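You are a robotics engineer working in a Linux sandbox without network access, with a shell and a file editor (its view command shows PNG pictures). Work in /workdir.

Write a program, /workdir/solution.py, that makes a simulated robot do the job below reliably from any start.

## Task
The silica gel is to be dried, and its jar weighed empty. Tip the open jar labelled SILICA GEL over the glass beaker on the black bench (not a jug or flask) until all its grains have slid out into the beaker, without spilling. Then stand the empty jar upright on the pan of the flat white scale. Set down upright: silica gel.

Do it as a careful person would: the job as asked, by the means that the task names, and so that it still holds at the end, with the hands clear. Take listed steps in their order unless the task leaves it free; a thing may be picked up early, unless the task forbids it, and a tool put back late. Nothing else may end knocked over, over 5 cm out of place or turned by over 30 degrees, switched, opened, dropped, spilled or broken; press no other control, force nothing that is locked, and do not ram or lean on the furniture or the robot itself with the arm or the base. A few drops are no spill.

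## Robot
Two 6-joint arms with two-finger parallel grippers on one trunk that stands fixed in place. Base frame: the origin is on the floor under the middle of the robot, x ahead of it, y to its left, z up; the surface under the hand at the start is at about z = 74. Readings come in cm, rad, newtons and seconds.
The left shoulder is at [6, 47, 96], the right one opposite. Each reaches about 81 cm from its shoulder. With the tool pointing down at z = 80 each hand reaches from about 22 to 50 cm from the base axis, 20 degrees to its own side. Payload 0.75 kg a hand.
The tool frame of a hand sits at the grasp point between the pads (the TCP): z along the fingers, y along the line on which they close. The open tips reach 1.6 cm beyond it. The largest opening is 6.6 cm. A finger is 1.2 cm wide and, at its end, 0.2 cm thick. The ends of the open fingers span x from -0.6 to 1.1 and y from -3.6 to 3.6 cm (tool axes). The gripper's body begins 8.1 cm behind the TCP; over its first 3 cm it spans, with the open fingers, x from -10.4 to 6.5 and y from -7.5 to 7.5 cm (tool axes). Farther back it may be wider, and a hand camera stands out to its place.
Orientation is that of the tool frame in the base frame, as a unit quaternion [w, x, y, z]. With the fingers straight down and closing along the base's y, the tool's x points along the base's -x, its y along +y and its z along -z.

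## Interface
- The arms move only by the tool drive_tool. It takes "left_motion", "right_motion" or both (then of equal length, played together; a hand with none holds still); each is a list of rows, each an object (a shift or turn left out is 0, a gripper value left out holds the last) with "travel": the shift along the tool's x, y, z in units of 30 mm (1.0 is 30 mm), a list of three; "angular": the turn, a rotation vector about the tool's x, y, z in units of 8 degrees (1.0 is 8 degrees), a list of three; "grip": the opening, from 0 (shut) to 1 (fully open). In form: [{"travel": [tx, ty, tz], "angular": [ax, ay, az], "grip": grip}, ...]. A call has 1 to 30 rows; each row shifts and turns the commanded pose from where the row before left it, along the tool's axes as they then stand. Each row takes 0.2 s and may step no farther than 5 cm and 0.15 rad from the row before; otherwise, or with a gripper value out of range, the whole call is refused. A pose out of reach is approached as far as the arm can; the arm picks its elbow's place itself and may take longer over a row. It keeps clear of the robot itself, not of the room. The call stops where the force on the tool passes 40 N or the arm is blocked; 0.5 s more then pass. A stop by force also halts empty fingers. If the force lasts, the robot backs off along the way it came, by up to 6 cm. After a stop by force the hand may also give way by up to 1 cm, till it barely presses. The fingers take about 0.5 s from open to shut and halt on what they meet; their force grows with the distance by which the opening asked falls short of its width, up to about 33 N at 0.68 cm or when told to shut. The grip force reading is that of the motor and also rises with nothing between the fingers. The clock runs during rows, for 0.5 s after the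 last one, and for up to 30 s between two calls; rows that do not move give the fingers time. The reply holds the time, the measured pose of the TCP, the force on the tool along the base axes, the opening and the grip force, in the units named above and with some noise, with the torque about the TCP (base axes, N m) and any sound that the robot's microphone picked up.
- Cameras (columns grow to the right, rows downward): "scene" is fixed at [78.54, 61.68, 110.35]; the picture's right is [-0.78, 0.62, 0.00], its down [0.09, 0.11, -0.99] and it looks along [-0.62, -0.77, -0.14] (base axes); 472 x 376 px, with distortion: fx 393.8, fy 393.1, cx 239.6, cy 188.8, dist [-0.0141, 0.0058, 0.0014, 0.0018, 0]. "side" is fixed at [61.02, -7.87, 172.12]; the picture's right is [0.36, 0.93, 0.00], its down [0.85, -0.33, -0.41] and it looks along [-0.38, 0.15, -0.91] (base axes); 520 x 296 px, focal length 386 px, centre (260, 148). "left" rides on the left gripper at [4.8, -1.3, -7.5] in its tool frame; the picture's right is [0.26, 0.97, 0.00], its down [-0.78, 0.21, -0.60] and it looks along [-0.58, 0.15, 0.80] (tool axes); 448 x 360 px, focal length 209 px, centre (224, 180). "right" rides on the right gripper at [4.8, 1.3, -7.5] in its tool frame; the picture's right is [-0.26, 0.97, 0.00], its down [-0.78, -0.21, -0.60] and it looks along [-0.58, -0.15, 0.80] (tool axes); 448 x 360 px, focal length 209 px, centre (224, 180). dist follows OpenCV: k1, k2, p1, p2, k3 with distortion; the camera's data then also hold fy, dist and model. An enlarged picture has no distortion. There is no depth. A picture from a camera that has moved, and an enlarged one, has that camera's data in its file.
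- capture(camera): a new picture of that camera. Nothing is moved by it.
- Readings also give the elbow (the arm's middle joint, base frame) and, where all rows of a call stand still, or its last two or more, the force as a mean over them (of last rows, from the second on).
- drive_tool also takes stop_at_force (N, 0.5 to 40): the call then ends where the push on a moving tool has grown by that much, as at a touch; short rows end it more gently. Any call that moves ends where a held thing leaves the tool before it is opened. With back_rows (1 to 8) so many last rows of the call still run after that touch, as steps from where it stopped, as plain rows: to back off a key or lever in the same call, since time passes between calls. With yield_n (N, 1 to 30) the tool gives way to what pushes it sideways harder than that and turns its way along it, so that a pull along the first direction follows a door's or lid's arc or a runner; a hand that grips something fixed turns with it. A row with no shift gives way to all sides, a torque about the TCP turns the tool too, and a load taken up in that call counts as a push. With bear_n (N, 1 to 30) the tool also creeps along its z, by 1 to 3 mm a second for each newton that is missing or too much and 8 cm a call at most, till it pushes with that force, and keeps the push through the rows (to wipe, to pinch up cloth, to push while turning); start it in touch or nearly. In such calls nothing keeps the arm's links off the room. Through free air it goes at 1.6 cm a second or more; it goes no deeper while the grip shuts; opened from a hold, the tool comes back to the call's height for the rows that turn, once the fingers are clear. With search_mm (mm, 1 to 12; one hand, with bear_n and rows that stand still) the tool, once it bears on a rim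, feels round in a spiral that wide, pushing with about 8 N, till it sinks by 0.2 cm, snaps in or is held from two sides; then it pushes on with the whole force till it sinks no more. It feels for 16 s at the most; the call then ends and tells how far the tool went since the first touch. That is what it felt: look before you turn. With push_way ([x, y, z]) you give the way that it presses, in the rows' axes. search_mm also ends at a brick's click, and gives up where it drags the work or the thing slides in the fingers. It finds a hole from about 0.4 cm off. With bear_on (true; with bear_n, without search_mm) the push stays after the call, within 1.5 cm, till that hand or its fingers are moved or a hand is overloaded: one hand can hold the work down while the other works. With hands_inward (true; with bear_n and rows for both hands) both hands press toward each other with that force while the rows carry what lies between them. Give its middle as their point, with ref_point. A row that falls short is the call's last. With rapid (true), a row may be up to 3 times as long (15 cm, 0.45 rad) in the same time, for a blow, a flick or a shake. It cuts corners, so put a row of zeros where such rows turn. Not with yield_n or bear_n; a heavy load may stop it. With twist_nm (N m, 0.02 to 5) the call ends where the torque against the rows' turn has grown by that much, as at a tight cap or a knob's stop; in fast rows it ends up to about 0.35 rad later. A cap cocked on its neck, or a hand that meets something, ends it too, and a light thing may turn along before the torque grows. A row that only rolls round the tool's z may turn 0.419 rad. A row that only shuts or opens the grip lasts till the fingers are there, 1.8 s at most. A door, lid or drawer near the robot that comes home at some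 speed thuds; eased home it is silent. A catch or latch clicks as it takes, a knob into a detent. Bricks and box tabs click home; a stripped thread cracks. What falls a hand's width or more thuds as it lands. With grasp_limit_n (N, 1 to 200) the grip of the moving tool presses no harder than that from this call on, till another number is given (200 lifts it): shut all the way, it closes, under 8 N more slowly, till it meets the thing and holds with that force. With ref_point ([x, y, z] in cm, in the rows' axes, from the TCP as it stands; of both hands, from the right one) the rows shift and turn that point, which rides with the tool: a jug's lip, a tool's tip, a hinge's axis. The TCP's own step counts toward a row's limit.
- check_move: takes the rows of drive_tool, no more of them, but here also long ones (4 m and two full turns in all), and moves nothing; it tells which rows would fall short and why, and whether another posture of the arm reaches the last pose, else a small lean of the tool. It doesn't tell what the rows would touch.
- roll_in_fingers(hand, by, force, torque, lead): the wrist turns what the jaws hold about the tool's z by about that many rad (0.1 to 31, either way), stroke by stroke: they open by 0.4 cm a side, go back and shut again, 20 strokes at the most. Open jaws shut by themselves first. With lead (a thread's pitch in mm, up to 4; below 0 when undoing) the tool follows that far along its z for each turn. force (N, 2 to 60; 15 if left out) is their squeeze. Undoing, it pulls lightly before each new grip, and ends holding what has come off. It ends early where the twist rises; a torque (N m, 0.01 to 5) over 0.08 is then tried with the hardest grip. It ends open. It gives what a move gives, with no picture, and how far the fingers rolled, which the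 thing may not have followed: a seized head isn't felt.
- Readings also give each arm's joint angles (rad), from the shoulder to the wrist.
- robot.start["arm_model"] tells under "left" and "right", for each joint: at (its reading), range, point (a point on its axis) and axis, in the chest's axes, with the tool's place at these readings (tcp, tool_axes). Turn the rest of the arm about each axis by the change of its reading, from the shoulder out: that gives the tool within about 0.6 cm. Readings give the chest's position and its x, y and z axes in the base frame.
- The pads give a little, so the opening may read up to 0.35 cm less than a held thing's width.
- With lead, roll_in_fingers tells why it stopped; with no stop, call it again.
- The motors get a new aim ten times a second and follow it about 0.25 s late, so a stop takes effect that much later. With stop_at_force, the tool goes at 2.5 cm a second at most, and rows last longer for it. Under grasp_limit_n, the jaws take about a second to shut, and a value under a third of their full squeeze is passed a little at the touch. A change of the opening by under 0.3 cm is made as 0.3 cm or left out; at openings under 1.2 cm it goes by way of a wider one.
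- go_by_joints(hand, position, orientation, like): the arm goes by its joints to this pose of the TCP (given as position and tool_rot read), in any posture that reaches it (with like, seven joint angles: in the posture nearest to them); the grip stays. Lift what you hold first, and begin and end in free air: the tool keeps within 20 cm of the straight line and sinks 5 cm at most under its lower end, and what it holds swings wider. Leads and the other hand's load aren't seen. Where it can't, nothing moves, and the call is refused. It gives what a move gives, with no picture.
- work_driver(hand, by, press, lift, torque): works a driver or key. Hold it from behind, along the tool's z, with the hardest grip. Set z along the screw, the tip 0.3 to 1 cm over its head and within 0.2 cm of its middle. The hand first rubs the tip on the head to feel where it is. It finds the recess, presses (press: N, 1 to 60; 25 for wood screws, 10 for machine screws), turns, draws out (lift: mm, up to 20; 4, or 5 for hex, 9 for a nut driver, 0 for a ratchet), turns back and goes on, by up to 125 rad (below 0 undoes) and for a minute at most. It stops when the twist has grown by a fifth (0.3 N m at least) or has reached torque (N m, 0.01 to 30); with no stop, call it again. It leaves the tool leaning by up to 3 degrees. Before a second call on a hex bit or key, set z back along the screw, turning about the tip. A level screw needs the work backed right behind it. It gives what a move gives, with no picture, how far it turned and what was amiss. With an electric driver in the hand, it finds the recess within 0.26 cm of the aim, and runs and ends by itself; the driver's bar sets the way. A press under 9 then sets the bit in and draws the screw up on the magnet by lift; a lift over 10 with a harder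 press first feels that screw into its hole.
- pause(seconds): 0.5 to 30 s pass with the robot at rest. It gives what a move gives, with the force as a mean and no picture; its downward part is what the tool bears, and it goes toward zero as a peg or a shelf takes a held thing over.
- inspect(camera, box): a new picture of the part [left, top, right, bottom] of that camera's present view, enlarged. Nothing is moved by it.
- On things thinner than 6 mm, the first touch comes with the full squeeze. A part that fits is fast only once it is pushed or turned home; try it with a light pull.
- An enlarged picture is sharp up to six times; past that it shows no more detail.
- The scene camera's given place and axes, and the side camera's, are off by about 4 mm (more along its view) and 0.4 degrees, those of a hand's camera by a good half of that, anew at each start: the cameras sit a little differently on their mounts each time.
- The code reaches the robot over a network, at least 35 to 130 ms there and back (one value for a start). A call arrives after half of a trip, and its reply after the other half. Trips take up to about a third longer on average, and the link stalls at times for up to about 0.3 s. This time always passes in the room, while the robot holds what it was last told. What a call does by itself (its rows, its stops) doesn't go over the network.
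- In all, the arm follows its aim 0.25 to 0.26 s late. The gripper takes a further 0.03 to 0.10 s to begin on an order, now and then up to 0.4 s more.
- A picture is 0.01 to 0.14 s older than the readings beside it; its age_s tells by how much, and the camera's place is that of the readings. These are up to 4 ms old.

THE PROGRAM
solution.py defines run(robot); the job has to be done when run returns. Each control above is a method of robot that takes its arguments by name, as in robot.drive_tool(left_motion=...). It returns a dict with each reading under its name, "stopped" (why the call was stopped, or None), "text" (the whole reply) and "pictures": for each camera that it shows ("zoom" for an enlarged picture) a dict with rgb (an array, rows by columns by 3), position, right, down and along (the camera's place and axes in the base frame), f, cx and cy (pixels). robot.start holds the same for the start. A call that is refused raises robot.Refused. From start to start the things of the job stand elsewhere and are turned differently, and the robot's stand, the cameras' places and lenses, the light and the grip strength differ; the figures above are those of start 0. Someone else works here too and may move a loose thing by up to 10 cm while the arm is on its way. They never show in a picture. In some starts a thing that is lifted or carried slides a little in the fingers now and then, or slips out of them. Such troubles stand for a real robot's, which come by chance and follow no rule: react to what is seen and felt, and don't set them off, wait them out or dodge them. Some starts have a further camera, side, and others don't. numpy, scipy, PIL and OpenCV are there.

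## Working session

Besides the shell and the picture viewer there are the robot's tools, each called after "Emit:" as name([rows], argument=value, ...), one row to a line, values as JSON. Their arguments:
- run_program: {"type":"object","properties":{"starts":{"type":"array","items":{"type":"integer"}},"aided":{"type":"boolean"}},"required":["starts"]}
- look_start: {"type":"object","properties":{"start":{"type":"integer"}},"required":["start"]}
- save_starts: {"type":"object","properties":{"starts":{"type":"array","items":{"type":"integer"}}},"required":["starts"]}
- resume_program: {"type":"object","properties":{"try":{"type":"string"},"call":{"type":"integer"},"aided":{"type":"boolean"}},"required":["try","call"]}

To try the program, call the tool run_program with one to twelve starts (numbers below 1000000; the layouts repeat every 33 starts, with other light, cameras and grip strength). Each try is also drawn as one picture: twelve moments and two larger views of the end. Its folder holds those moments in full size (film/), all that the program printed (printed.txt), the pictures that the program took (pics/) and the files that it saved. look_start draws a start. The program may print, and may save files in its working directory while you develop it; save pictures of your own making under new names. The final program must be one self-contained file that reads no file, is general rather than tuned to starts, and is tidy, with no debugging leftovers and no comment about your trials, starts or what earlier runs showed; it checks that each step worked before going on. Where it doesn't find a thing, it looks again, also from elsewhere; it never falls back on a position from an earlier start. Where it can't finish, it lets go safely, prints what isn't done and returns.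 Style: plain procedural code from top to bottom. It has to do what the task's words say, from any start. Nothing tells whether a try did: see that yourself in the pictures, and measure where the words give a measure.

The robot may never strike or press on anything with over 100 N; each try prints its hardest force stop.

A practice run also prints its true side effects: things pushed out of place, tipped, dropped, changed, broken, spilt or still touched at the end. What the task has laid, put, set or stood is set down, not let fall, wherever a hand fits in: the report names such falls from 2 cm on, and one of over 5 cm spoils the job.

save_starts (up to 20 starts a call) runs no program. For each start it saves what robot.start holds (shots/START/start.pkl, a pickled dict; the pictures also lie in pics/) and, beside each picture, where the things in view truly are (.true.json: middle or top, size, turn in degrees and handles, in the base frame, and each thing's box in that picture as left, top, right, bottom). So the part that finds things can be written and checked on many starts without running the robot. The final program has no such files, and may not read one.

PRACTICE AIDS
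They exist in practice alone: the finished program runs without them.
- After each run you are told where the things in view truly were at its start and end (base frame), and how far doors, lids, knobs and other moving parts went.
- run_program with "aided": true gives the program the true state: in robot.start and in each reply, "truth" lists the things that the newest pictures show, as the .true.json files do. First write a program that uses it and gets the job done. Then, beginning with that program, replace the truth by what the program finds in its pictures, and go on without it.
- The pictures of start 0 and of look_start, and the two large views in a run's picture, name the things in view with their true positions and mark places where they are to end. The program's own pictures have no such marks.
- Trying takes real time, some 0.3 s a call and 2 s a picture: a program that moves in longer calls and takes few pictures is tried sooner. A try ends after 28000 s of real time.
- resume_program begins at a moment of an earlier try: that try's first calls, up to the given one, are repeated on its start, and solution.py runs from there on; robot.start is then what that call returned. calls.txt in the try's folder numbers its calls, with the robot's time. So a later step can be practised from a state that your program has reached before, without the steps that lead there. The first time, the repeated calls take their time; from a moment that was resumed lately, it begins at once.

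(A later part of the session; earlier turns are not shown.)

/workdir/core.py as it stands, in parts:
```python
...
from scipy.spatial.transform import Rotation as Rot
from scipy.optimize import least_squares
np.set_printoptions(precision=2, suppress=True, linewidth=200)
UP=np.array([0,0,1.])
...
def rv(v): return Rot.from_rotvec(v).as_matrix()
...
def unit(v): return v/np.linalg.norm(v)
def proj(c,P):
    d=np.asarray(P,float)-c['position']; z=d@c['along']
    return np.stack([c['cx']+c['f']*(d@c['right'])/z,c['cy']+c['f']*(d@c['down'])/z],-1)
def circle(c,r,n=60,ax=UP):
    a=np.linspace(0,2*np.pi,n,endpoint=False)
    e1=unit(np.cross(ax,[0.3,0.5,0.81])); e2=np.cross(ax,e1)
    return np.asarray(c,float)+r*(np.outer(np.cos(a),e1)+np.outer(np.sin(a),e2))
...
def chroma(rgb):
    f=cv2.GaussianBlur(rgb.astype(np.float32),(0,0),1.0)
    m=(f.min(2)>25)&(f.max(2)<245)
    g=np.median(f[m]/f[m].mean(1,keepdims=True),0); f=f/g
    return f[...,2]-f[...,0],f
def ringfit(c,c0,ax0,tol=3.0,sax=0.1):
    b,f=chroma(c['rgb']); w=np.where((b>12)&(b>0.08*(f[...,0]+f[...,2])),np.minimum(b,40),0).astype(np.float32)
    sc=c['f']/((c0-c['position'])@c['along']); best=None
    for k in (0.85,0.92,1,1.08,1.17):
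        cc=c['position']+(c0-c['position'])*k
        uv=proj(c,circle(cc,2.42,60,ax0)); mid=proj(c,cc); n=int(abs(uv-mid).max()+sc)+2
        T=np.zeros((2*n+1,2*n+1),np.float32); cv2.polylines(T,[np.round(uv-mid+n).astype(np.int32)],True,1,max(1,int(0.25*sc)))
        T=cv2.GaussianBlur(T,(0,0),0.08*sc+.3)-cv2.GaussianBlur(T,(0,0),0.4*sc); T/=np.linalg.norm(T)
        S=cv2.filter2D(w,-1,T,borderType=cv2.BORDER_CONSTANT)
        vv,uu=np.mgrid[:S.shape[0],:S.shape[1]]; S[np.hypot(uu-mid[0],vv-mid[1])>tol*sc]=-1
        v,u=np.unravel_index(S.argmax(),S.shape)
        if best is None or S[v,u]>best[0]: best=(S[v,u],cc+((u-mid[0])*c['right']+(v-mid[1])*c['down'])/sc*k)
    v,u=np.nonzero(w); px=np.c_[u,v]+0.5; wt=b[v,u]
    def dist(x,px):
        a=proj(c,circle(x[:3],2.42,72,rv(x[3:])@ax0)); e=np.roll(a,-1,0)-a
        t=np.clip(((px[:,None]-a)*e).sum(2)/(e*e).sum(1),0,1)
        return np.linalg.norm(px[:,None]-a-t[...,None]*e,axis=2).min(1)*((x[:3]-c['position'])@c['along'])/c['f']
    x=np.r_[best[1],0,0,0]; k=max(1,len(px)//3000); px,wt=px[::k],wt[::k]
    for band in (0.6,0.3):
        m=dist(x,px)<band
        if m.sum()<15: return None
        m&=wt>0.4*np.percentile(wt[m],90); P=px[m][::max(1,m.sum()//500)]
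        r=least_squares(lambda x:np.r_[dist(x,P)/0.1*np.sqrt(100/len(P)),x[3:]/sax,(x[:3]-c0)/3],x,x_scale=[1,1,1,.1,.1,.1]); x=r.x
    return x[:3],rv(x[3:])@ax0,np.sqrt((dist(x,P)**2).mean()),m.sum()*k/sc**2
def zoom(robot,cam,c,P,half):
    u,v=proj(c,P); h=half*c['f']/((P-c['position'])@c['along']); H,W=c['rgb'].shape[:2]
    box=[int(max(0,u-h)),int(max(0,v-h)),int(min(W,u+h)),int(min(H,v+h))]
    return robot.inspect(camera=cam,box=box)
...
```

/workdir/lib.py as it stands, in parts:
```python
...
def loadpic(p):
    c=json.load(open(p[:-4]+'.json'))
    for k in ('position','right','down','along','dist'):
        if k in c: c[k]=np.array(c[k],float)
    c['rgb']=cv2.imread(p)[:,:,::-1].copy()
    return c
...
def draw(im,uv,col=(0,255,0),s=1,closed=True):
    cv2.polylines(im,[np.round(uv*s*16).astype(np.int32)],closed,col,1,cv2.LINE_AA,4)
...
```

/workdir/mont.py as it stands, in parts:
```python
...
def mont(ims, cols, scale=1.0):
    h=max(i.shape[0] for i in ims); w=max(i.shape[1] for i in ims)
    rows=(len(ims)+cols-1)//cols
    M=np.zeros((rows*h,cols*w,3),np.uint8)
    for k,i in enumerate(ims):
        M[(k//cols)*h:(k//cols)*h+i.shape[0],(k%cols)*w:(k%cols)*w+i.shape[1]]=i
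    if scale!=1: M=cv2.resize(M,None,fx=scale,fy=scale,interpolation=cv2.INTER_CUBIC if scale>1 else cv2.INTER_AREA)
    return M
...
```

```bash
cd /workdir && cat lib.py mont.py && ls runs runs/007_start33 runs/007_start33/pics && cat shots/0/pics/000_side.true.json | head -80
```

```text
import numpy as np, json, cv2, pickle, glob, os
from scipy.spatial.transform import Rotation as Rot
def loadpic(p):
    c=json.load(open(p[:-4]+'.json'))
    for k in ('position','right','down','along','dist'):
        if k in c: c[k]=np.array(c[k],float)
    c['rgb']=cv2.imread(p)[:,:,::-1].copy()
    return c
def proj(c,P):
    d=np.asarray(P,float)-c['position']; z=d@c['along']
    x=(d@c['right'])/z; y=(d@c['down'])/z
    if 'dist' in c:
        k1,k2,p1,p2,k3=c['dist']; r2=x*x+y*y; g=1+k1*r2+k2*r2*r2+k3*r2**3
        x,y=x*g+2*p1*x*y+p2*(r2+2*x*x), y*g+p1*(r2+2*y*y)+2*p2*x*y
    return np.stack([c['cx']+c['f']*x,c['cy']+c.get('fy',c['f'])*y],-1)
def circle(c,r,n=60,ax=None):
    a=np.linspace(0,2*np.pi,n,endpoint=False)
    if ax is None: e1,e2=np.array([1.,0,0]),np.array([0,1.,0])
    else:
        e1=np.cross(ax,[0.3,0.5,0.81]); e1/=np.linalg.norm(e1); e2=np.cross(ax,e1)
    return np.asarray(c,float)+r*(np.outer(np.cos(a),e1)+np.outer(np.sin(a),e2))
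def draw(im,uv,col=(0,255,0),s=1,closed=True):
    cv2.polylines(im,[np.round(uv*s*16).astype(np.int32)],closed,col,1,cv2.LINE_AA,4)
def truth(i):
    th={}
    for f in glob.glob(f'/workdir/shots/{i}/pics/*.true.json'):
        for t in json.load(open(f))['things']: th[t['name']]=t
    return th
def q2R(q): return Rot.from_quat([q[1],q[2],q[3],q[0]]).as_matrix()
import sys, cv2, numpy as np
def mont(ims, cols, scale=1.0):
    h=max(i.shape[0] for i in ims); w=max(i.shape[1] for i in ims)
    rows=(len(ims)+cols-1)//cols
    M=np.zeros((rows*h,cols*w,3),np.uint8)
    for k,i in enumerate(ims):
        M[(k//cols)*h:(k//cols)*h+i.shape[0],(k%cols)*w:(k%cols)*w+i.shape[1]]=i
    if scale!=1: M=cv2.resize(M,None,fx=scale,fy=scale,interpolation=cv2.INTER_CUBIC if scale>1 else cv2.INTER_AREA)
    return M
if __name__=='__main__':
    out,cols,scale=sys.argv[1],int(sys.argv[2]),float(sys.argv[3])
    ims=[]
    for f in sys.argv[4:]:
        im=cv2.imread(f)
        cv2.putText(im,f[-32:],(2,12),cv2.FONT_HERSHEY_SIMPLEX,0.4,(0,255,0),1)
        ims.append(im)
    cv2.imwrite(out,mont(ims,cols,scale))
runs:
003_start0
004_start0
005_start0
005_start33
005_start66
006_start0
006_start33
006_start66
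007_start33

runs/007_start33:
calls.txt
film
film.png
log.txt
pics
printed.txt
solution.py

runs/007_start33/pics:
000_left.json
000_left.png
000_right.json
000_right.png
000_scene.json
000_scene.png
000_side.json
000_side.png
005_left.json
005_left.png
006_zoom.json
006_zoom.png
009_left.json
009_left.png
010_zoom.json
010_zoom.png
014_left.json
014_left.png
015_zoom.json
015_zoom.png
018_left.json
018_left.png
019_zoom.json
019_zoom.png
024_left.json
024_left.png
025_zoom.json
025_zoom.png
029_left.json
029_left.png
030_zoom.json
030_zoom.png
035_zoom.json
035_zoom.png
036_left.json
036_left.png
037_zoom.json
037_zoom.png
{"time_s": 0.0, "things": [{"name": "silica gel jar", "centre": [48.4, 5.0, 78.6], "size": [6.0, 6.0, 9.3], "yaw": 152.0, "tilt": 0, "foot_top_z": [74.0, 83.3], "box": [279, 228, 305, 257]}, {"name": "lab beaker", "centre": [44.8, 18.5, 78.7], "size": [7.5, 7.1, 9.5], "yaw": 144.0, "tilt": 0, "foot_top_z": [74.0, 83.5], "box": [320, 188, 355, 225]}, {"name": "bench scale pan", "top": [32.3, -17.0, 75.8], "size": [14.6, 14.0], "yaw": -90.0}, {"name": "bench scale", "centre": [30.5, -17.0, 74.9], "size": [17.0, 22.0, 1.8], "yaw": -90.0, "tilt": 0, "foot_top_z": [74.0, 75.8], "box": [144, 162, 228, 260]}, {"name": "bench scale tare button", "centre": [21.9, -22.5, 75.9], "handles": [[21.9, -22.5, 76.1]], "moves": "slides", "axis": [0.0, 0.0, -1.0], "now": -0.0, "shut_open": [0.0, 0.2], "box": [152, 182, 159, 189]}, {"name": "lab thermometer", "centre": [21.0, 30.0, 74.5], "size": [30.0, 1.1, 1.1], "yaw": -90.0, "tilt": 0, "foot_top_z": [74.0, 75.1], "box": [286, 105, 381, 140]}, {"name": "soapy water tray", "centre": [47.8, -20.0, 76.1], "size": [14.0, 8.8, 4.2], "yaw": -90.0, "tilt": 0, "foot_top_z": [74.0, 78.2], "box": [159, 251, 226, 296]}]}
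```

View /workdir/start0/pics/000_scene.png

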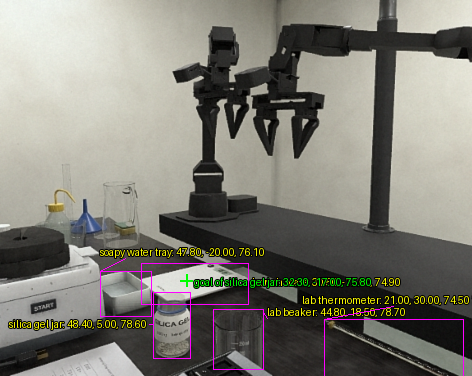

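```bash
cd /workdir && python3 mont.py v/a.png 3 1 runs/007_start33/pics/005_left.png runs/007_start33/pics/006_zoom.png runs/007_start33/pics/009_left.png runs/007_start33/pics/010_zoom.png runs/007_start33/pics/014_left.png runs/007_start33/pics/015_zoom.png; cat runs/007_start33/log.txt | cut -c1-300
```

```text
u [ 0.87 -0.5  -0.  ]
jump t 3.0 p [43.2   8.03 96.48] err [ 0.01  0.04 -0.12] q [ 0.81  0.24  1.97  0.64 -0.1  -0.57] F [3.0, 0.3, 2.6] gap 6.59 0.1 []
pre t 5.9 p [44.82  6.72 86.67] err [-0.11 -0.27  0.07] q [ 0.87  0.53  1.91  0.69 -0.38 -0.53] F [-10.0, 8.7, 4.5] gap 6.59 0.0 []
  ring [49.01  4.95 82.21] [ 0.02 -0.01  1.  ] rms 0.10 area 1.75 in tool [1.9  0.76 6.04] [-0.89  0.05 -0.45] {'name': 'silica gel jar', 'centre': [48.4, 5.0, 78.6], 'size': [6.0, 6.0, 9.3], 'yaw': 153.0, 'tilt': 0, 'foot_top_z': [74.0, 83.3]}
app t 8.9 p [47.26  5.78 84.4 ] err [-0.02 -0.17 -0.2 ] q [ 0.84  0.64  1.8   0.69 -0.36 -0.49] F [0.7, -2.2, -7.4] gap 6.59 0.0 []
  ring [40.24  8.25 83.58] [ 0.1  -0.08  0.99] rms 0.01 area 1.58 in tool [ 4.14 -1.73 -5.99] [-0.93 -0.   -0.36] {'name': 'silica gel jar', 'centre': [48.4, 5.0, 78.6], 'size': [6.0, 6.0, 9.3], 'yaw': 153.0, 'tilt': 0, 'foot_top_z': [74.0, 83.3]}
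app t 13.4 p [39.25  8.67 83.36] err [-0.29  0.02 -0.12] q [ 0.97  0.54  2.1   0.71 -0.56 -0.38] F [0.0, 2.4, -7.6] gap 6.59 0.1 []
  ring [34.09 10.97 82.53] [ 0. -0.  1.] rms 0.02 area 0.44 in tool [ 3.37 -0.86 -4.53] [-0.88  0.01 -0.47] {'name': 'silica gel jar', 'centre': [48.4, 5.0, 78.6], 'size': [6.0, 6.0, 9.3], 'yaw': 153.0, 'tilt': 0, 'foot_top_z': [74.0, 83.3]}
app t 17.2 p [34.08 10.99 79.45] err [-0.01  0.01  0.02] q [ 1.08  0.61  2.25  0.69 -0.77 -0.21] F [2.7, -2.8, 3.6] gap 6.59 0.0 []
  ring [28.22 13.67 79.45] [-0. -0.  1.] rms 0.01 area 0.20 in tool [ 2.99 -0.83 -5.64] [-0.88 -0.01 -0.47] {'name': 'silica gel jar', 'centre': [48.4, 5.0, 78.6], 'size': [6.0, 6.0, 9.3], 'yaw': 153.0, 'tilt': 0, 'foot_top_z': [74.0, 83.3]}
app t 20.4 p [31.19 12.6  77.95] err [ 2.97 -1.06  1.6 ] q [ 1.15  0.66  2.33  0.7  -0.9  -0.11] F [14.2, -8.3, 7.6] gap 6.59 0.0 ['the left wrist leant on something, up to 19 N']
grip t 21.6 p [31.2  12.56 78.07] err [ 2.98 -1.1   1.72] q [ 1.15  0.66  2.33  0.71 -0.91 -0.11] F [13.5, -5.4, 5.7] gap 0.0 19.7 ['the left wrist leant on something, up to 22 N']
  ring [26.79 14.58 78.27] [-0.  0.  1.] rms 0.01 area 0.01 in tool [ 1.96 -0.62 -4.39] [-0.89 -0.01 -0.45] {'name': 'silica gel jar', 'centre': [48.4, 5.0, 78.6], 'size': [6.0, 6.0, 9.3], 'yaw': 153.0, 'tilt': 0, 'foot_top_z': [74.0, 83.3]}
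lift t 28.2 p [32.59 11.25 92.58] err [ 1.39 -1.31  0.51] q [ 1.03  0.11  2.33  0.8  -0.37 -0.56] F [-5.5, 4.5, 2.6] gap 0.0 19.4 []
  ring [25.03 16.09 92.57] [ 0.03 -0.04  1.  ] rms 0.00 area 0.14 in tool [ 4.34 -1.27 -7.76] [-0.89 -0.01 -0.45] {'name': 'silica gel jar', 'centre': [48.4, 5.0, 78.6], 'size': [6.0, 6.0, 9.3], 'yaw': 153.0, 'tilt': 0, 'foot_top_z': [74.0, 83.3]}
roll 0 tilt 2 t 34.4 p [57.28 17.31 96.11] err [ 2.51 -0.36  2.45] q [ 0.5   0.39  1.75  0.33 -0.03 -0.28] F [13.2, -6.5, -6.5] gap 0.0 19.8 []
[]
    {'name': 'silica gel jar', 'centre': [48.4, 5.0, 78.6], 'size': [6.0, 6.0, 9.3], 'yaw': 153.0, 'tilt': 0, 'foot_top_z': [74.0, 83.3]} pred [48.81 20.37 92.76] 0.6225355934945751 {'name': 'lab beaker', 'centre': [44.8, 18.5, 78.7], 'size': [7.5, 7.1, 9.5], 'yaw': 144.0, 'tilt': 0, 'foot_top_z': [
```

View /workdir/v/a.png

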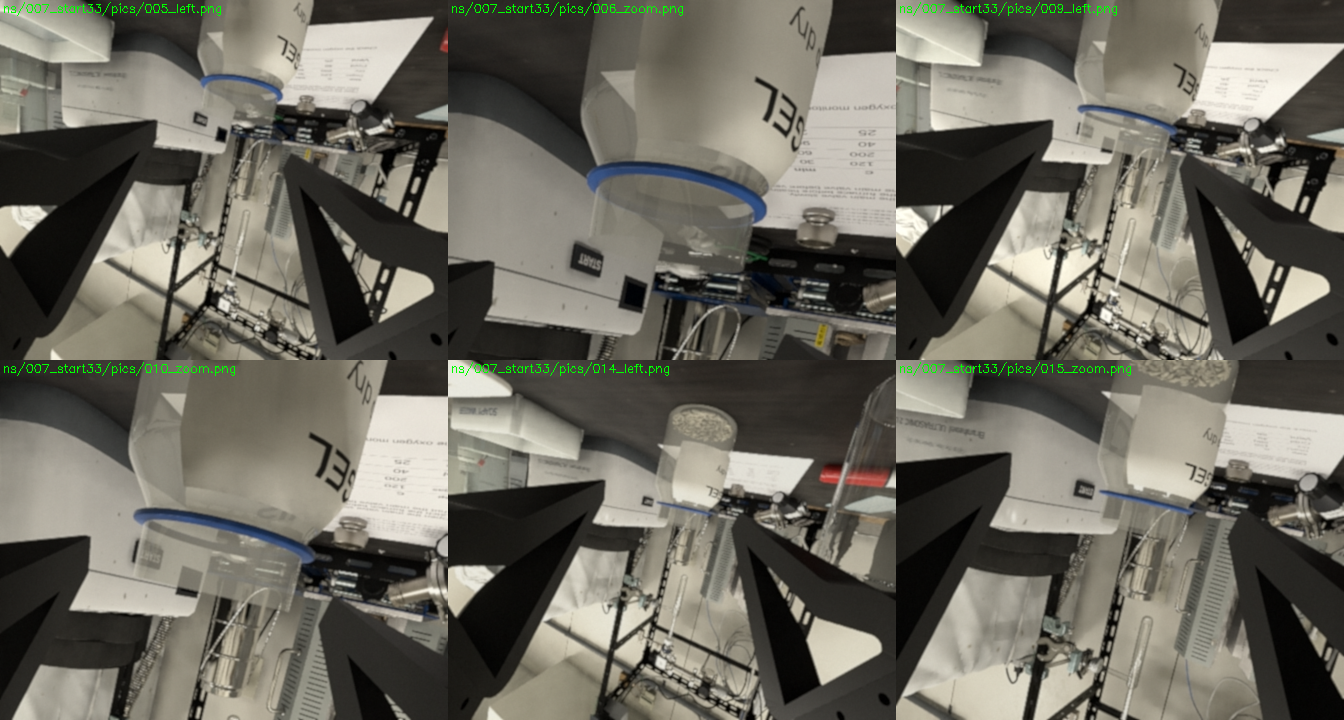

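```bash
cd /workdir && python3 - <<'E'
s=open('core.py').read()
a=s.index('def ringfit'); b=s.index('def zoom')
new='''def ringarc(c,mid,ax,n=72):
    P=circle(mid,2.4,n,ax); d=c['position']-P; d/=np.linalg.norm(d,axis=1,keepdims=True)
    Q=P[:,None]+d[:,None]*np.linspace(0.2,6,24)[:,None]-mid; z=Q@ax; r=np.linalg.norm(Q-z[...,None]*ax,axis=2)
    return proj(c,P),~((z<1.6)&(r<np.interp(z,[-1.4,-0.5],[3,2.25]))).any(1)
def ringfit(c,c0,ax0,tol=3.0,sax=0.1):
    b,f=chroma(c['rgb']); w=np.where((b>12)&(b>0.08*(f[...,0]+f[...,2])),np.minimum(b,40),0).astype(np.float32)
    sc=c['f']/((c0-c['position'])@c['along']); best=None; vv,uu=np.mgrid[:w.shape[0],:w.shape[1]]
    for k in (0.8,0.86,0.93,1,1.08,1.16,1.25):
        cc=c['position']+(c0-c['position'])*k
        uv,vis=ringarc(c,cc,ax0); mid=proj(c,cc); n=int(abs(uv-mid).max()+sc)+2
        T=np.zeros((2*n+1,2*n+1),np.float32); q=np.round(uv-mid+n).astype(np.int32)
        cv2.polylines(T,np.stack([q,np.roll(q,-1,0)],1)[vis&np.roll(vis,-1)],False,1,max(1,int(0.28*sc/k)))
        T=cv2.GaussianBlur(T,(0,0),0.08*sc+.3)-cv2.GaussianBlur(T,(0,0),0.4*sc); T/=np.linalg.norm(T)+1e-9
        S=cv2.filter2D(w,-1,T,borderType=cv2.BORDER_CONSTANT)
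        S[np.hypot(uu-mid[0],vv-mid[1])>tol*sc]=-1
        v,u=np.unravel_index(S.argmax(),S.shape)
        if best is None or S[v,u]>best[0]: best=(S[v,u],cc+((u-mid[0])*c['right']+(v-mid[1])*c['down'])/sc*k)
    x=np.r_[best[1],0,0,0]
    for blur in (0.2,0.08):
        sc=c['f']/((x[:3]-c['position'])@c['along'])
        uv,vis=ringarc(c,x[:3],rv(x[3:])@ax0); seg=np.nonzero(vis&np.roll(vis,-1))[0]
        if len(seg)<10: return None
        M=np.zeros(w.shape,np.uint8); cv2.polylines(M,[np.round(uv).astype(np.int32)],True,1,int((0.5+4*blur)*sc)+3)
        v,u=np.nonzero(M); k=max(1,len(u)//1500); v,u=v[::k],u[::k]; px=np.c_[u,v]+0.5
        if (w[v,u]>0).sum()<10: return None
        top=np.percentile(b[v,u][w[v,u]>0],60); I=cv2.GaussianBlur(np.clip(b/top*1.4-0.2,0,1),(0,0),blur*sc)[v,u]
        open_=(f[v,u].max(1)>30)|(I>0.1)
        def res(x):
            uv=proj(c,circle(x[:3],2.4,72,rv(x[3:])@ax0)); a=uv[seg]; e=np.roll(uv,-1,0)[seg]-a
            dx,dy=px[:,0,None]-a[:,0],px[:,1,None]-a[:,1]
            t=np.clip((dx*e[:,0]+dy*e[:,1])/(e*e).sum(1),0,1)
            d=np.sqrt(((dx-t*e[:,0])**2+(dy-t*e[:,1])**2).min(1))/sc; s=np.hypot(blur,1/sc)
            return ndtr((0.14-d)/s)-ndtr((-0.14-d)/s)-I
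        r=least_squares(lambda x:np.r_[res(x)*open_*np.sqrt(100/len(u))/0.1,x[3:]/sax,(x[:3]-c0)/3],x,x_scale=[1,1,1,.2,.2,.2],max_nfev=15,diff_step=1e-5); x=r.x
    e=res(x)*open_
    return x[:3],rv(x[3:])@ax0,1-(e*e).sum()/((I*I).sum()+1e-9),(I*I).sum()*k/sc**2
'''
s=s[:a]+new+s[b:]
s=s.replace('from scipy.optimize import least_squares','from scipy.optimize import least_squares\nfrom scipy.special import ndtr')
open('core.py','w').write(s)
E
cat > t.py <<'E'
from core import *
import lib,glob
from mont import mont
ims=[]
fs=sorted(glob.glob('runs/007_start33/pics/*zoom.png'))[:4]
print(open('runs/007_start33/calls.txt').read()[:600])
for f in fs:
    c=lib.loadpic(f)
    for off in ([0,0,0],[1,1,0],[-1,0,1]):
        b,_=chroma(c['rgb']); v,u=np.nonzero(b>30); u,v=np.median(u),np.median(v)
        d=unit(c['along']+(u-c['cx'])/c['f']*c['right']+(v-c['cy'])/c['f']*c['down'])
        dist=np.linalg.norm(np.array([48.4,5,81.7])-c['position'])
        t=time.time(); r=ringfit(c,c['position']+d*dist+off,UP); print(f[-12:],r,time.time()-t)
    im=c['rgb'][:,:,::-1].copy(); lib.draw(im,proj(c,circle(r[0],2.4,60,r[1]))); ims.append(im)
cv2.imwrite('v/a.png',mont(ims,2))
E
python3 t.py
```

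```text
1 3.0 s go_by_joints
2 5.0 s drive_tool
3 5.9 s drive_tool
4 6.0 s capture
5 6.1 s inspect
6 7.9 s drive_tool
7 8.9 s drive_tool
8 9.0 s capture
9 9.2 s inspect
10 12.5 s drive_tool
11 13.4 s drive_tool
12 13.5 s capture
13 13.6 s inspect
14 16.4 s drive_tool
15 17.2 s drive_tool
16 17.3 s capture
17 17.4 s inspect
18 19.5 s drive_tool
19 20.4 s drive_tool
20 21.6 s drive_tool
21 21.7 s capture
22 21.9 s inspect
23 27.2 s drive_tool
24 28.2 s drive_tool
25 28.3 s capture
26 28.5 s inspect
27 33.0 s drive_tool
28 34.4 s drive_tool
29 36.1 s pause
30 36.2 s inspect
31 36.3 s capture
32 36.5 s in
006_zoom.png (array([49.8 ,  5.8 , 80.22]), array([ 0.1 , -0.04,  0.99]), np.float64(0.9594646918653073), np.float64(1.4394882306163517)) 0.21434402465820312
006_zoom.png (array([49.79,  5.81, 80.2 ]), array([ 0.11, -0.04,  0.99]), np.float64(0.9545336752549443), np.float64(1.4487275186418624)) 0.1898815631866455
006_zoom.png (array([49.8 ,  5.8 , 80.22]), array([ 0.1 , -0.04,  0.99]), np.float64(0.9607385235182936), np.float64(1.42639682911598)) 0.21593713760375977
010_zoom.png (array([50.  ,  5.76, 80.39]), array([ 0.1 , -0.04,  0.99]), np.float64(0.9819017723837357), np.float64(1.1835177850408567)) 0.19864487648010254
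010_zoom.png (array([49.98,  5.77, 80.4 ]), array([ 0.1 , -0.03,  0.99]), np.float64(0.9804120041763584), np.float64(1.2166108591653815)) 0.22182297706604004
010_zoom.png (array([49.99,  5.77, 80.39]), array([ 0.1 , -0.03,  0.99]), np.float64(0.9818975128076313), np.float64(1.1808919435062724)) 0.21834659576416016
015_zoom.png (array([50.1 ,  6.11, 79.6 ]), array([ 0.09, -0.04,  1.  ]), np.float64(0.9670838615855721), np.float64(1.23505845605599)) 0.16890168190002441
015_zoom.png (array([50.11,  6.11, 79.6 ]), array([ 0.09, -0.04,  0.99]), np.float64(0.9681556456159978), np.float64(1.2213645951141308)) 0.15451598167419434
015_zoom.png (array([50.1 ,  6.11, 79.6 ]), array([ 0.09, -0.04,  0.99]), np.float64(0.968135882515819), np.float64(1.2216130598824149)) 0.15822720527648926
019_zoom.png (array([49.88,  6.56, 79.1 ]), array([ 0.05, -0.07,  1.  ]), np.float64(0.7124018176360021), np.float64(1.8510179556643145)) 0.17520713806152344
019_zoom.png (array([49.39,  6.68, 79.04]), array([ 0.06, -0.08,  1.  ]), np.float64(0.6769596843124871), np.float64(1.7771615494347637)) 0.18239235877990723
019_zoom.png (array([49.21,  6.72, 79.02]), array([ 0.06, -0.08,  0.99]), np.float64(0.6725646759230688), np.float64(1.7781005948669217)) 0.21068644523620605
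```

View /workdir/v/a.png

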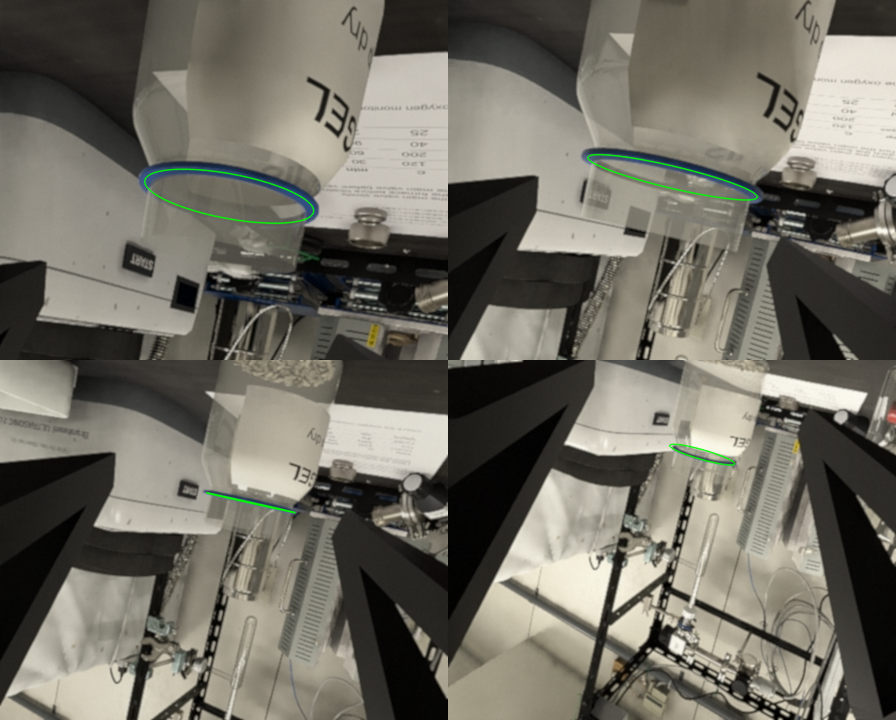

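```bash
cd /workdir && cat core.py exp1.py > solution.py
```

```text
(no output)
```

Emit:
run_program(starts=[33], aided=true)

```text
start 33: the program crashed; ended at 25 s after 25 calls; force stops 0; side effects: none; picture: runs/008_start33/film.png
truly, at the start (base frame, cm): silica gel jar middle [48.4, 5.0, 78.6], turned 153.0 degrees; lab beaker middle [44.8, 18.5, 78.7], turned 144.0 degrees; bench scale pan top [32.3, -17.0, 75.8], turned -90.0 degrees; bench scale middle [30.5, -17.0, 74.9], turned -90.0 degrees; bench scale tare button middle [21.9, -22.5, 75.9], slid to -0.0 (shut 0.0, open 0.2); lab thermometer middle [21.0, 30.0, 74.5], turned -90.0 degrees; soapy water tray middle [47.8, -20.0, 76.1], turned -90.0 degrees
truly, at the end (base frame, cm): silica gel jar middle [48.1, 6.4, 78.6], turned 143.0 degrees; lab beaker middle [45.1, 18.4, 78.7], turned 149.0 degrees; bench scale pan top [32.3, -17.0, 75.8], turned -90.0 degrees; ultrasonic cleaner start key middle [65.4, -9.3, 81.5], slid to -0.0 (shut 0.0, open 0.2); marker pen middle [55.5, 22.5, 74.9], turned -82.0 degrees; method sheet middle [68.4, 5.4, 74.0], its own corners [[55.7, 14.7, 74.0], [55.5, -3.5, 74.0], [81.2, -3.9, 74.0], [81.4, 14.3, 74.0]], 100% lying open; spare lead plug middle [68.4, -5.8, 74.8], turned -90.0 degrees; foam pad middle [66.2, -18.4, 88.2]; slit foam collar middle [66.5, -18.6, 90.7]; soapy water tray middle [47.8, -20.0, 76.1], turned -90.0 degrees; ultrasonic cleaner lid middle [66.2, -19.6, 86.7], turned to -0.0 degrees (shut 0.0, open 100.0); steel ferrule middle [75.5, 4.7, 74.4], turned -90.0 degrees; spare valve knob middle [75.3, 13.2, 75.5], turned to -0.0 degrees (shut 0.0, open 180.0); bench scale middle [30.5, -17.0, 74.9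], turned -90.0 degrees; ultrasonic cleaner middle [67.1, -19.4, 80.2], turned -91.0 degrees; coupling nut middle [79.8, 4.3, 74.8], turned -90.0 degrees
truly, parts that move: bench scale tare button slides from 0 (shut) to 2 (open) mm: -0 at the start, -0 to -0 on the way, -0 at the end; ultrasonic cleaner start key slides from 0 (shut) to 2 (open) mm: -0 at the start, -0 to -0 on the way, -0 at the end; ultrasonic cleaner lid turns from 0 (shut) to 100 (open) degrees: -0 at the start, -0 to -0 on the way, -0 at the end; spare valve knob turns from 0 (shut) to 180 (open) degrees: -0 at the start, -0 to -0 on the way, -0 at the end
Traceback (most recent call last):
  File "solution.py", line 172, in run
    p,R=A.pose; ring,ax,rt,at=see(p+R@rt,R@at,1.5)
                              ~~~^^^^^^^^^^^^^^^^^
  File "solution.py", line 162, in see
    a,b,rms,area=ringfit(c,rr,R0@R.T@ax,tol)
    ^^^^^^^^^^^^
TypeError: cannot unpack non-iterable NoneType object
```

```bash
cd /workdir && cut -c1-260 runs/008_start33/log.txt; python3 mont.py v/a.png 4 0.8 $(ls runs/008_start33/pics/0[0-9][0-9]_{left,zoom}.png | sort | tail -n +2)
```

```text
u [ 0.87 -0.5  -0.  ]
jump t 3.0 p [43.2   8.03 96.48] err [ 0.01  0.04 -0.12] q [ 0.81  0.24  1.97  0.64 -0.1  -0.57] F [3.0, 0.3, 2.6] gap 6.59 0.1 []
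pre t 5.9 p [44.82  6.72 86.67] err [-0.11 -0.27  0.07] q [ 0.87  0.53  1.91  0.69 -0.38 -0.53] F [-10.0, 8.7, 4.5] gap 6.59 0.0 []
  ring [49.14  4.89 82.12] [ 0.04 -0.02  1.  ] rms 0.95 area 1.44 in tool [1.91 0.78 6.2 ] [-0.9   0.05 -0.43] {'name': 'silica gel jar', 'centre': [48.4, 5.0, 78.6], 'size': [6.0, 6.0, 9.3], 'yaw': 153.0, 'tilt': 0, 'foot_top_z': [74.0, 83.3]}
app t 8.8 p [47.36  5.8  84.24] err [-0.04 -0.09 -0.28] q [ 0.84  0.64  1.8   0.7  -0.36 -0.48] F [8.1, -10.9, -6.6] gap 6.59 0.0 []
  ring [49.23  4.84 82.17] [ 0.02 -0.01  1.  ] rms 0.98 area 1.18 in tool [0.83 0.2  2.82] [-0.89 -0.01 -0.46] {'name': 'silica gel jar', 'centre': [48.4, 5.0, 78.6], 'size': [6.0, 6.0, 9.3], 'yaw': 153.0, 'tilt': 0, 'foot_top_z': [74.0, 83.3]}
app t 10.7 p [48.55  5.17 82.01] err [ 0.01 -0.07 -0.06] q [ 0.84  0.73  1.73  0.71 -0.39 -0.48] F [-8.6, 7.0, 7.1] gap 6.59 0.1 []
  ring [50.93  3.94 82.74] [-0.08  0.02  1.  ] rms 0.96 area 1.05 in tool [-1.9   0.19  2.02] [-0.84 -0.02 -0.54] {'name': 'silica gel jar', 'centre': [48.4, 5.0, 78.6], 'size': [6.0, 6.0, 9.3], 'yaw': 153.0, 'tilt': 0, 'foot_top_z': [74.0, 83.3]}
app t 14.1 p [50.77  2.52 81.47] err [-0.16 -1.42  1.84] q [ 0.83  0.82  1.58  0.67 -0.37 -0.54] F [-9.9, -1.0, 24.8] gap 6.59 0.0 []
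  ring [49.44  4.61 82.55] [-0.04 -0.02  1.  ] rms 0.77 area 1.64 in tool [ 0.07  1.03 -2.49] [-0.89  0.01 -0.46] {'name': 'silica gel jar', 'centre': [48.4, 5.0, 78.6], 'size': [6.0, 6.0, 9.3], 'yaw': 153.0, 'tilt': 0, 'foot_top_z': [74.0, 83.3]}
app t 17.9 p [49.75  3.77 81.58] err [ 0.31 -0.84  2.13] q [ 0.84  0.79  1.66  0.68 -0.42 -0.53] F [-2.0, -2.5, 32.1] gap 6.59 0.0 []
grip t 19.5 p [49.84  3.86 81.58] err [ 0.4  -0.75  2.13] q [ 0.84  0.79  1.66  0.68 -0.42 -0.53] F [-1.4, -1.8, 31.7] gap 5.18 25.0 []
  ring [49.54  4.36 82.57] [-0.   -0.01  1.  ] rms 0.83 area 1.00 in tool [-0.65  0.32 -0.89] [-0.9   0.05 -0.42] {'name': 'silica gel jar', 'centre': [48.2, 4.8, 78.6], 'size': [6.0, 6.0, 9.3], 'yaw': 152.0, 'tilt': 0, 'foot_top_z': [74.0, 83.3]}
STOPPED stopped in row 13 (left hand): the held thing left the tool; the commanded pose is now the measured one
lift t 24.5 p [49.24  4.35 91.22] err [-0.59  0.49 -4.36] q [ 0.76  0.52  1.67  0.8   0.01 -0.71] F [-2.7, 1.2, 0.5] gap 0.0 20.1 []
```

View /workdir/v/a.png

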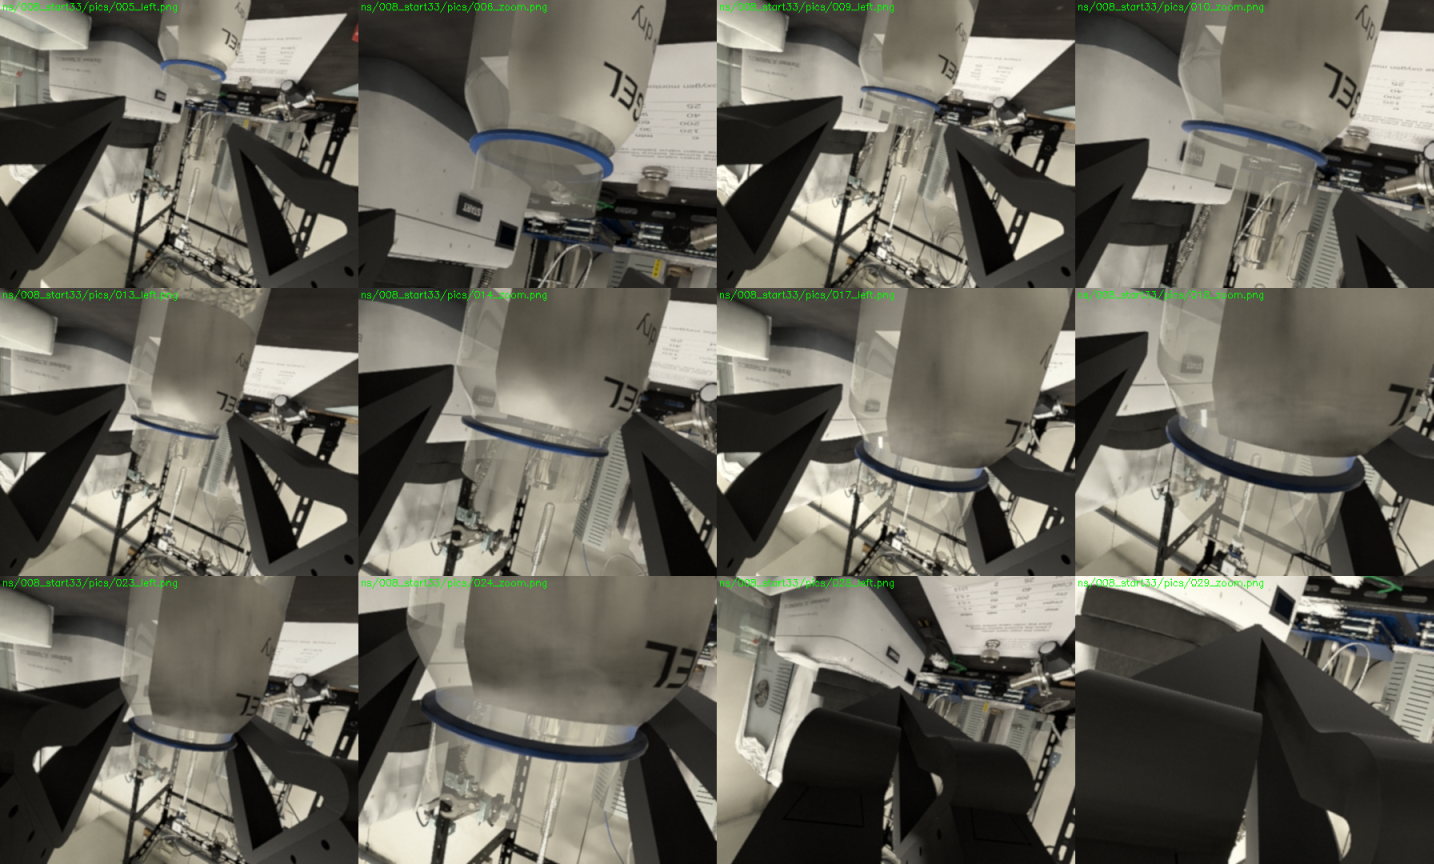

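View /workdir/runs/008_start33/film.png

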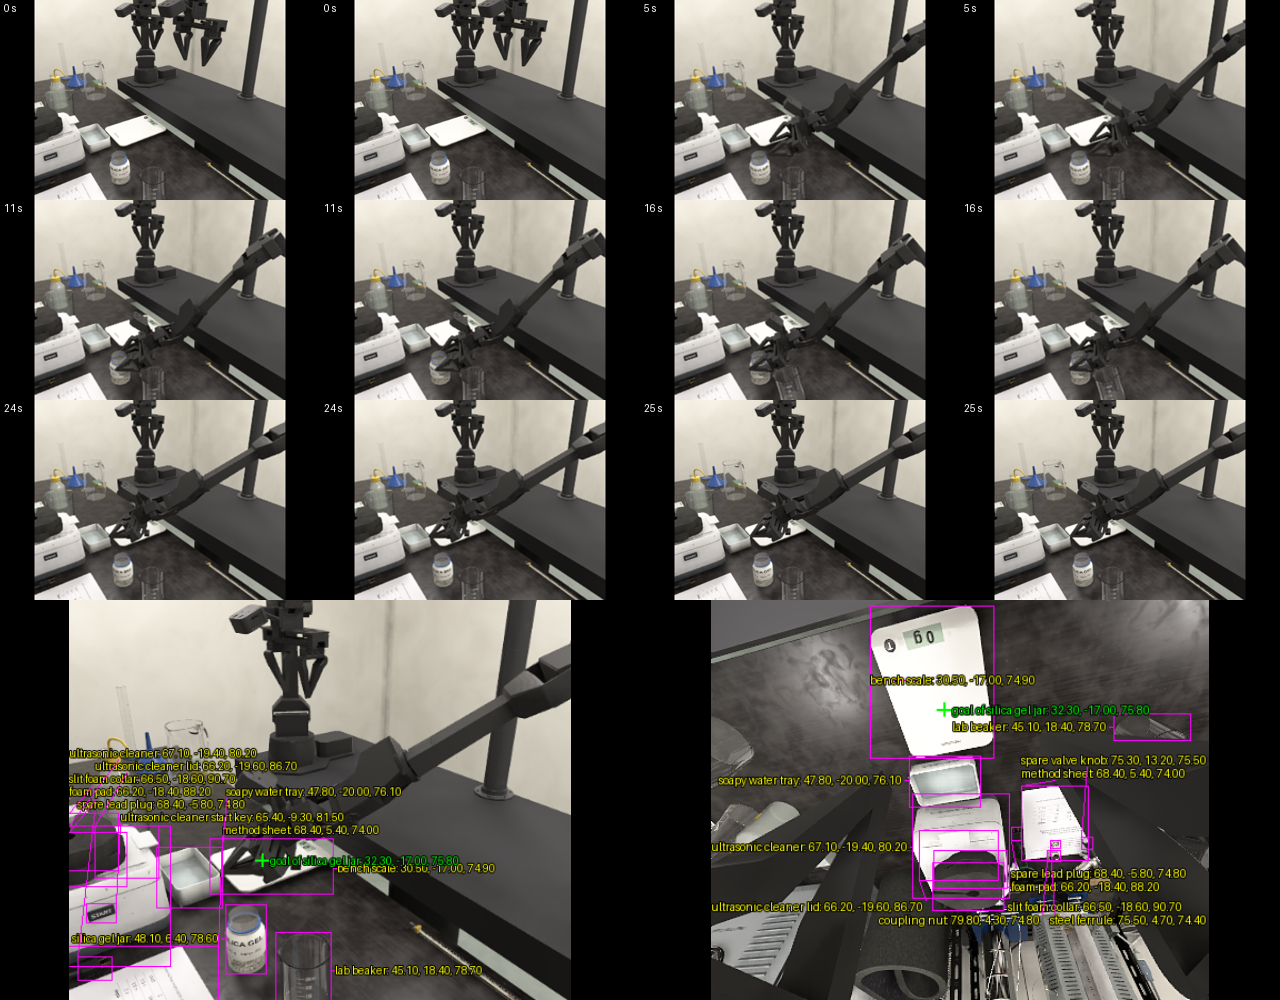

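```bash
cd /workdir && ls runs/008_start33/film; python3 mont.py v/a.png 2 1.5 $(ls runs/008_start33/film/*.png | sed -n '5,8p')
```

```text
00_0s.png
01_0s.png
02_5s.png
03_5s.png
04_11s.png
05_11s.png
06_16s.png
07_16s.png
08_24s.png
09_24s.png
10_25s.png
11_25s.png
```

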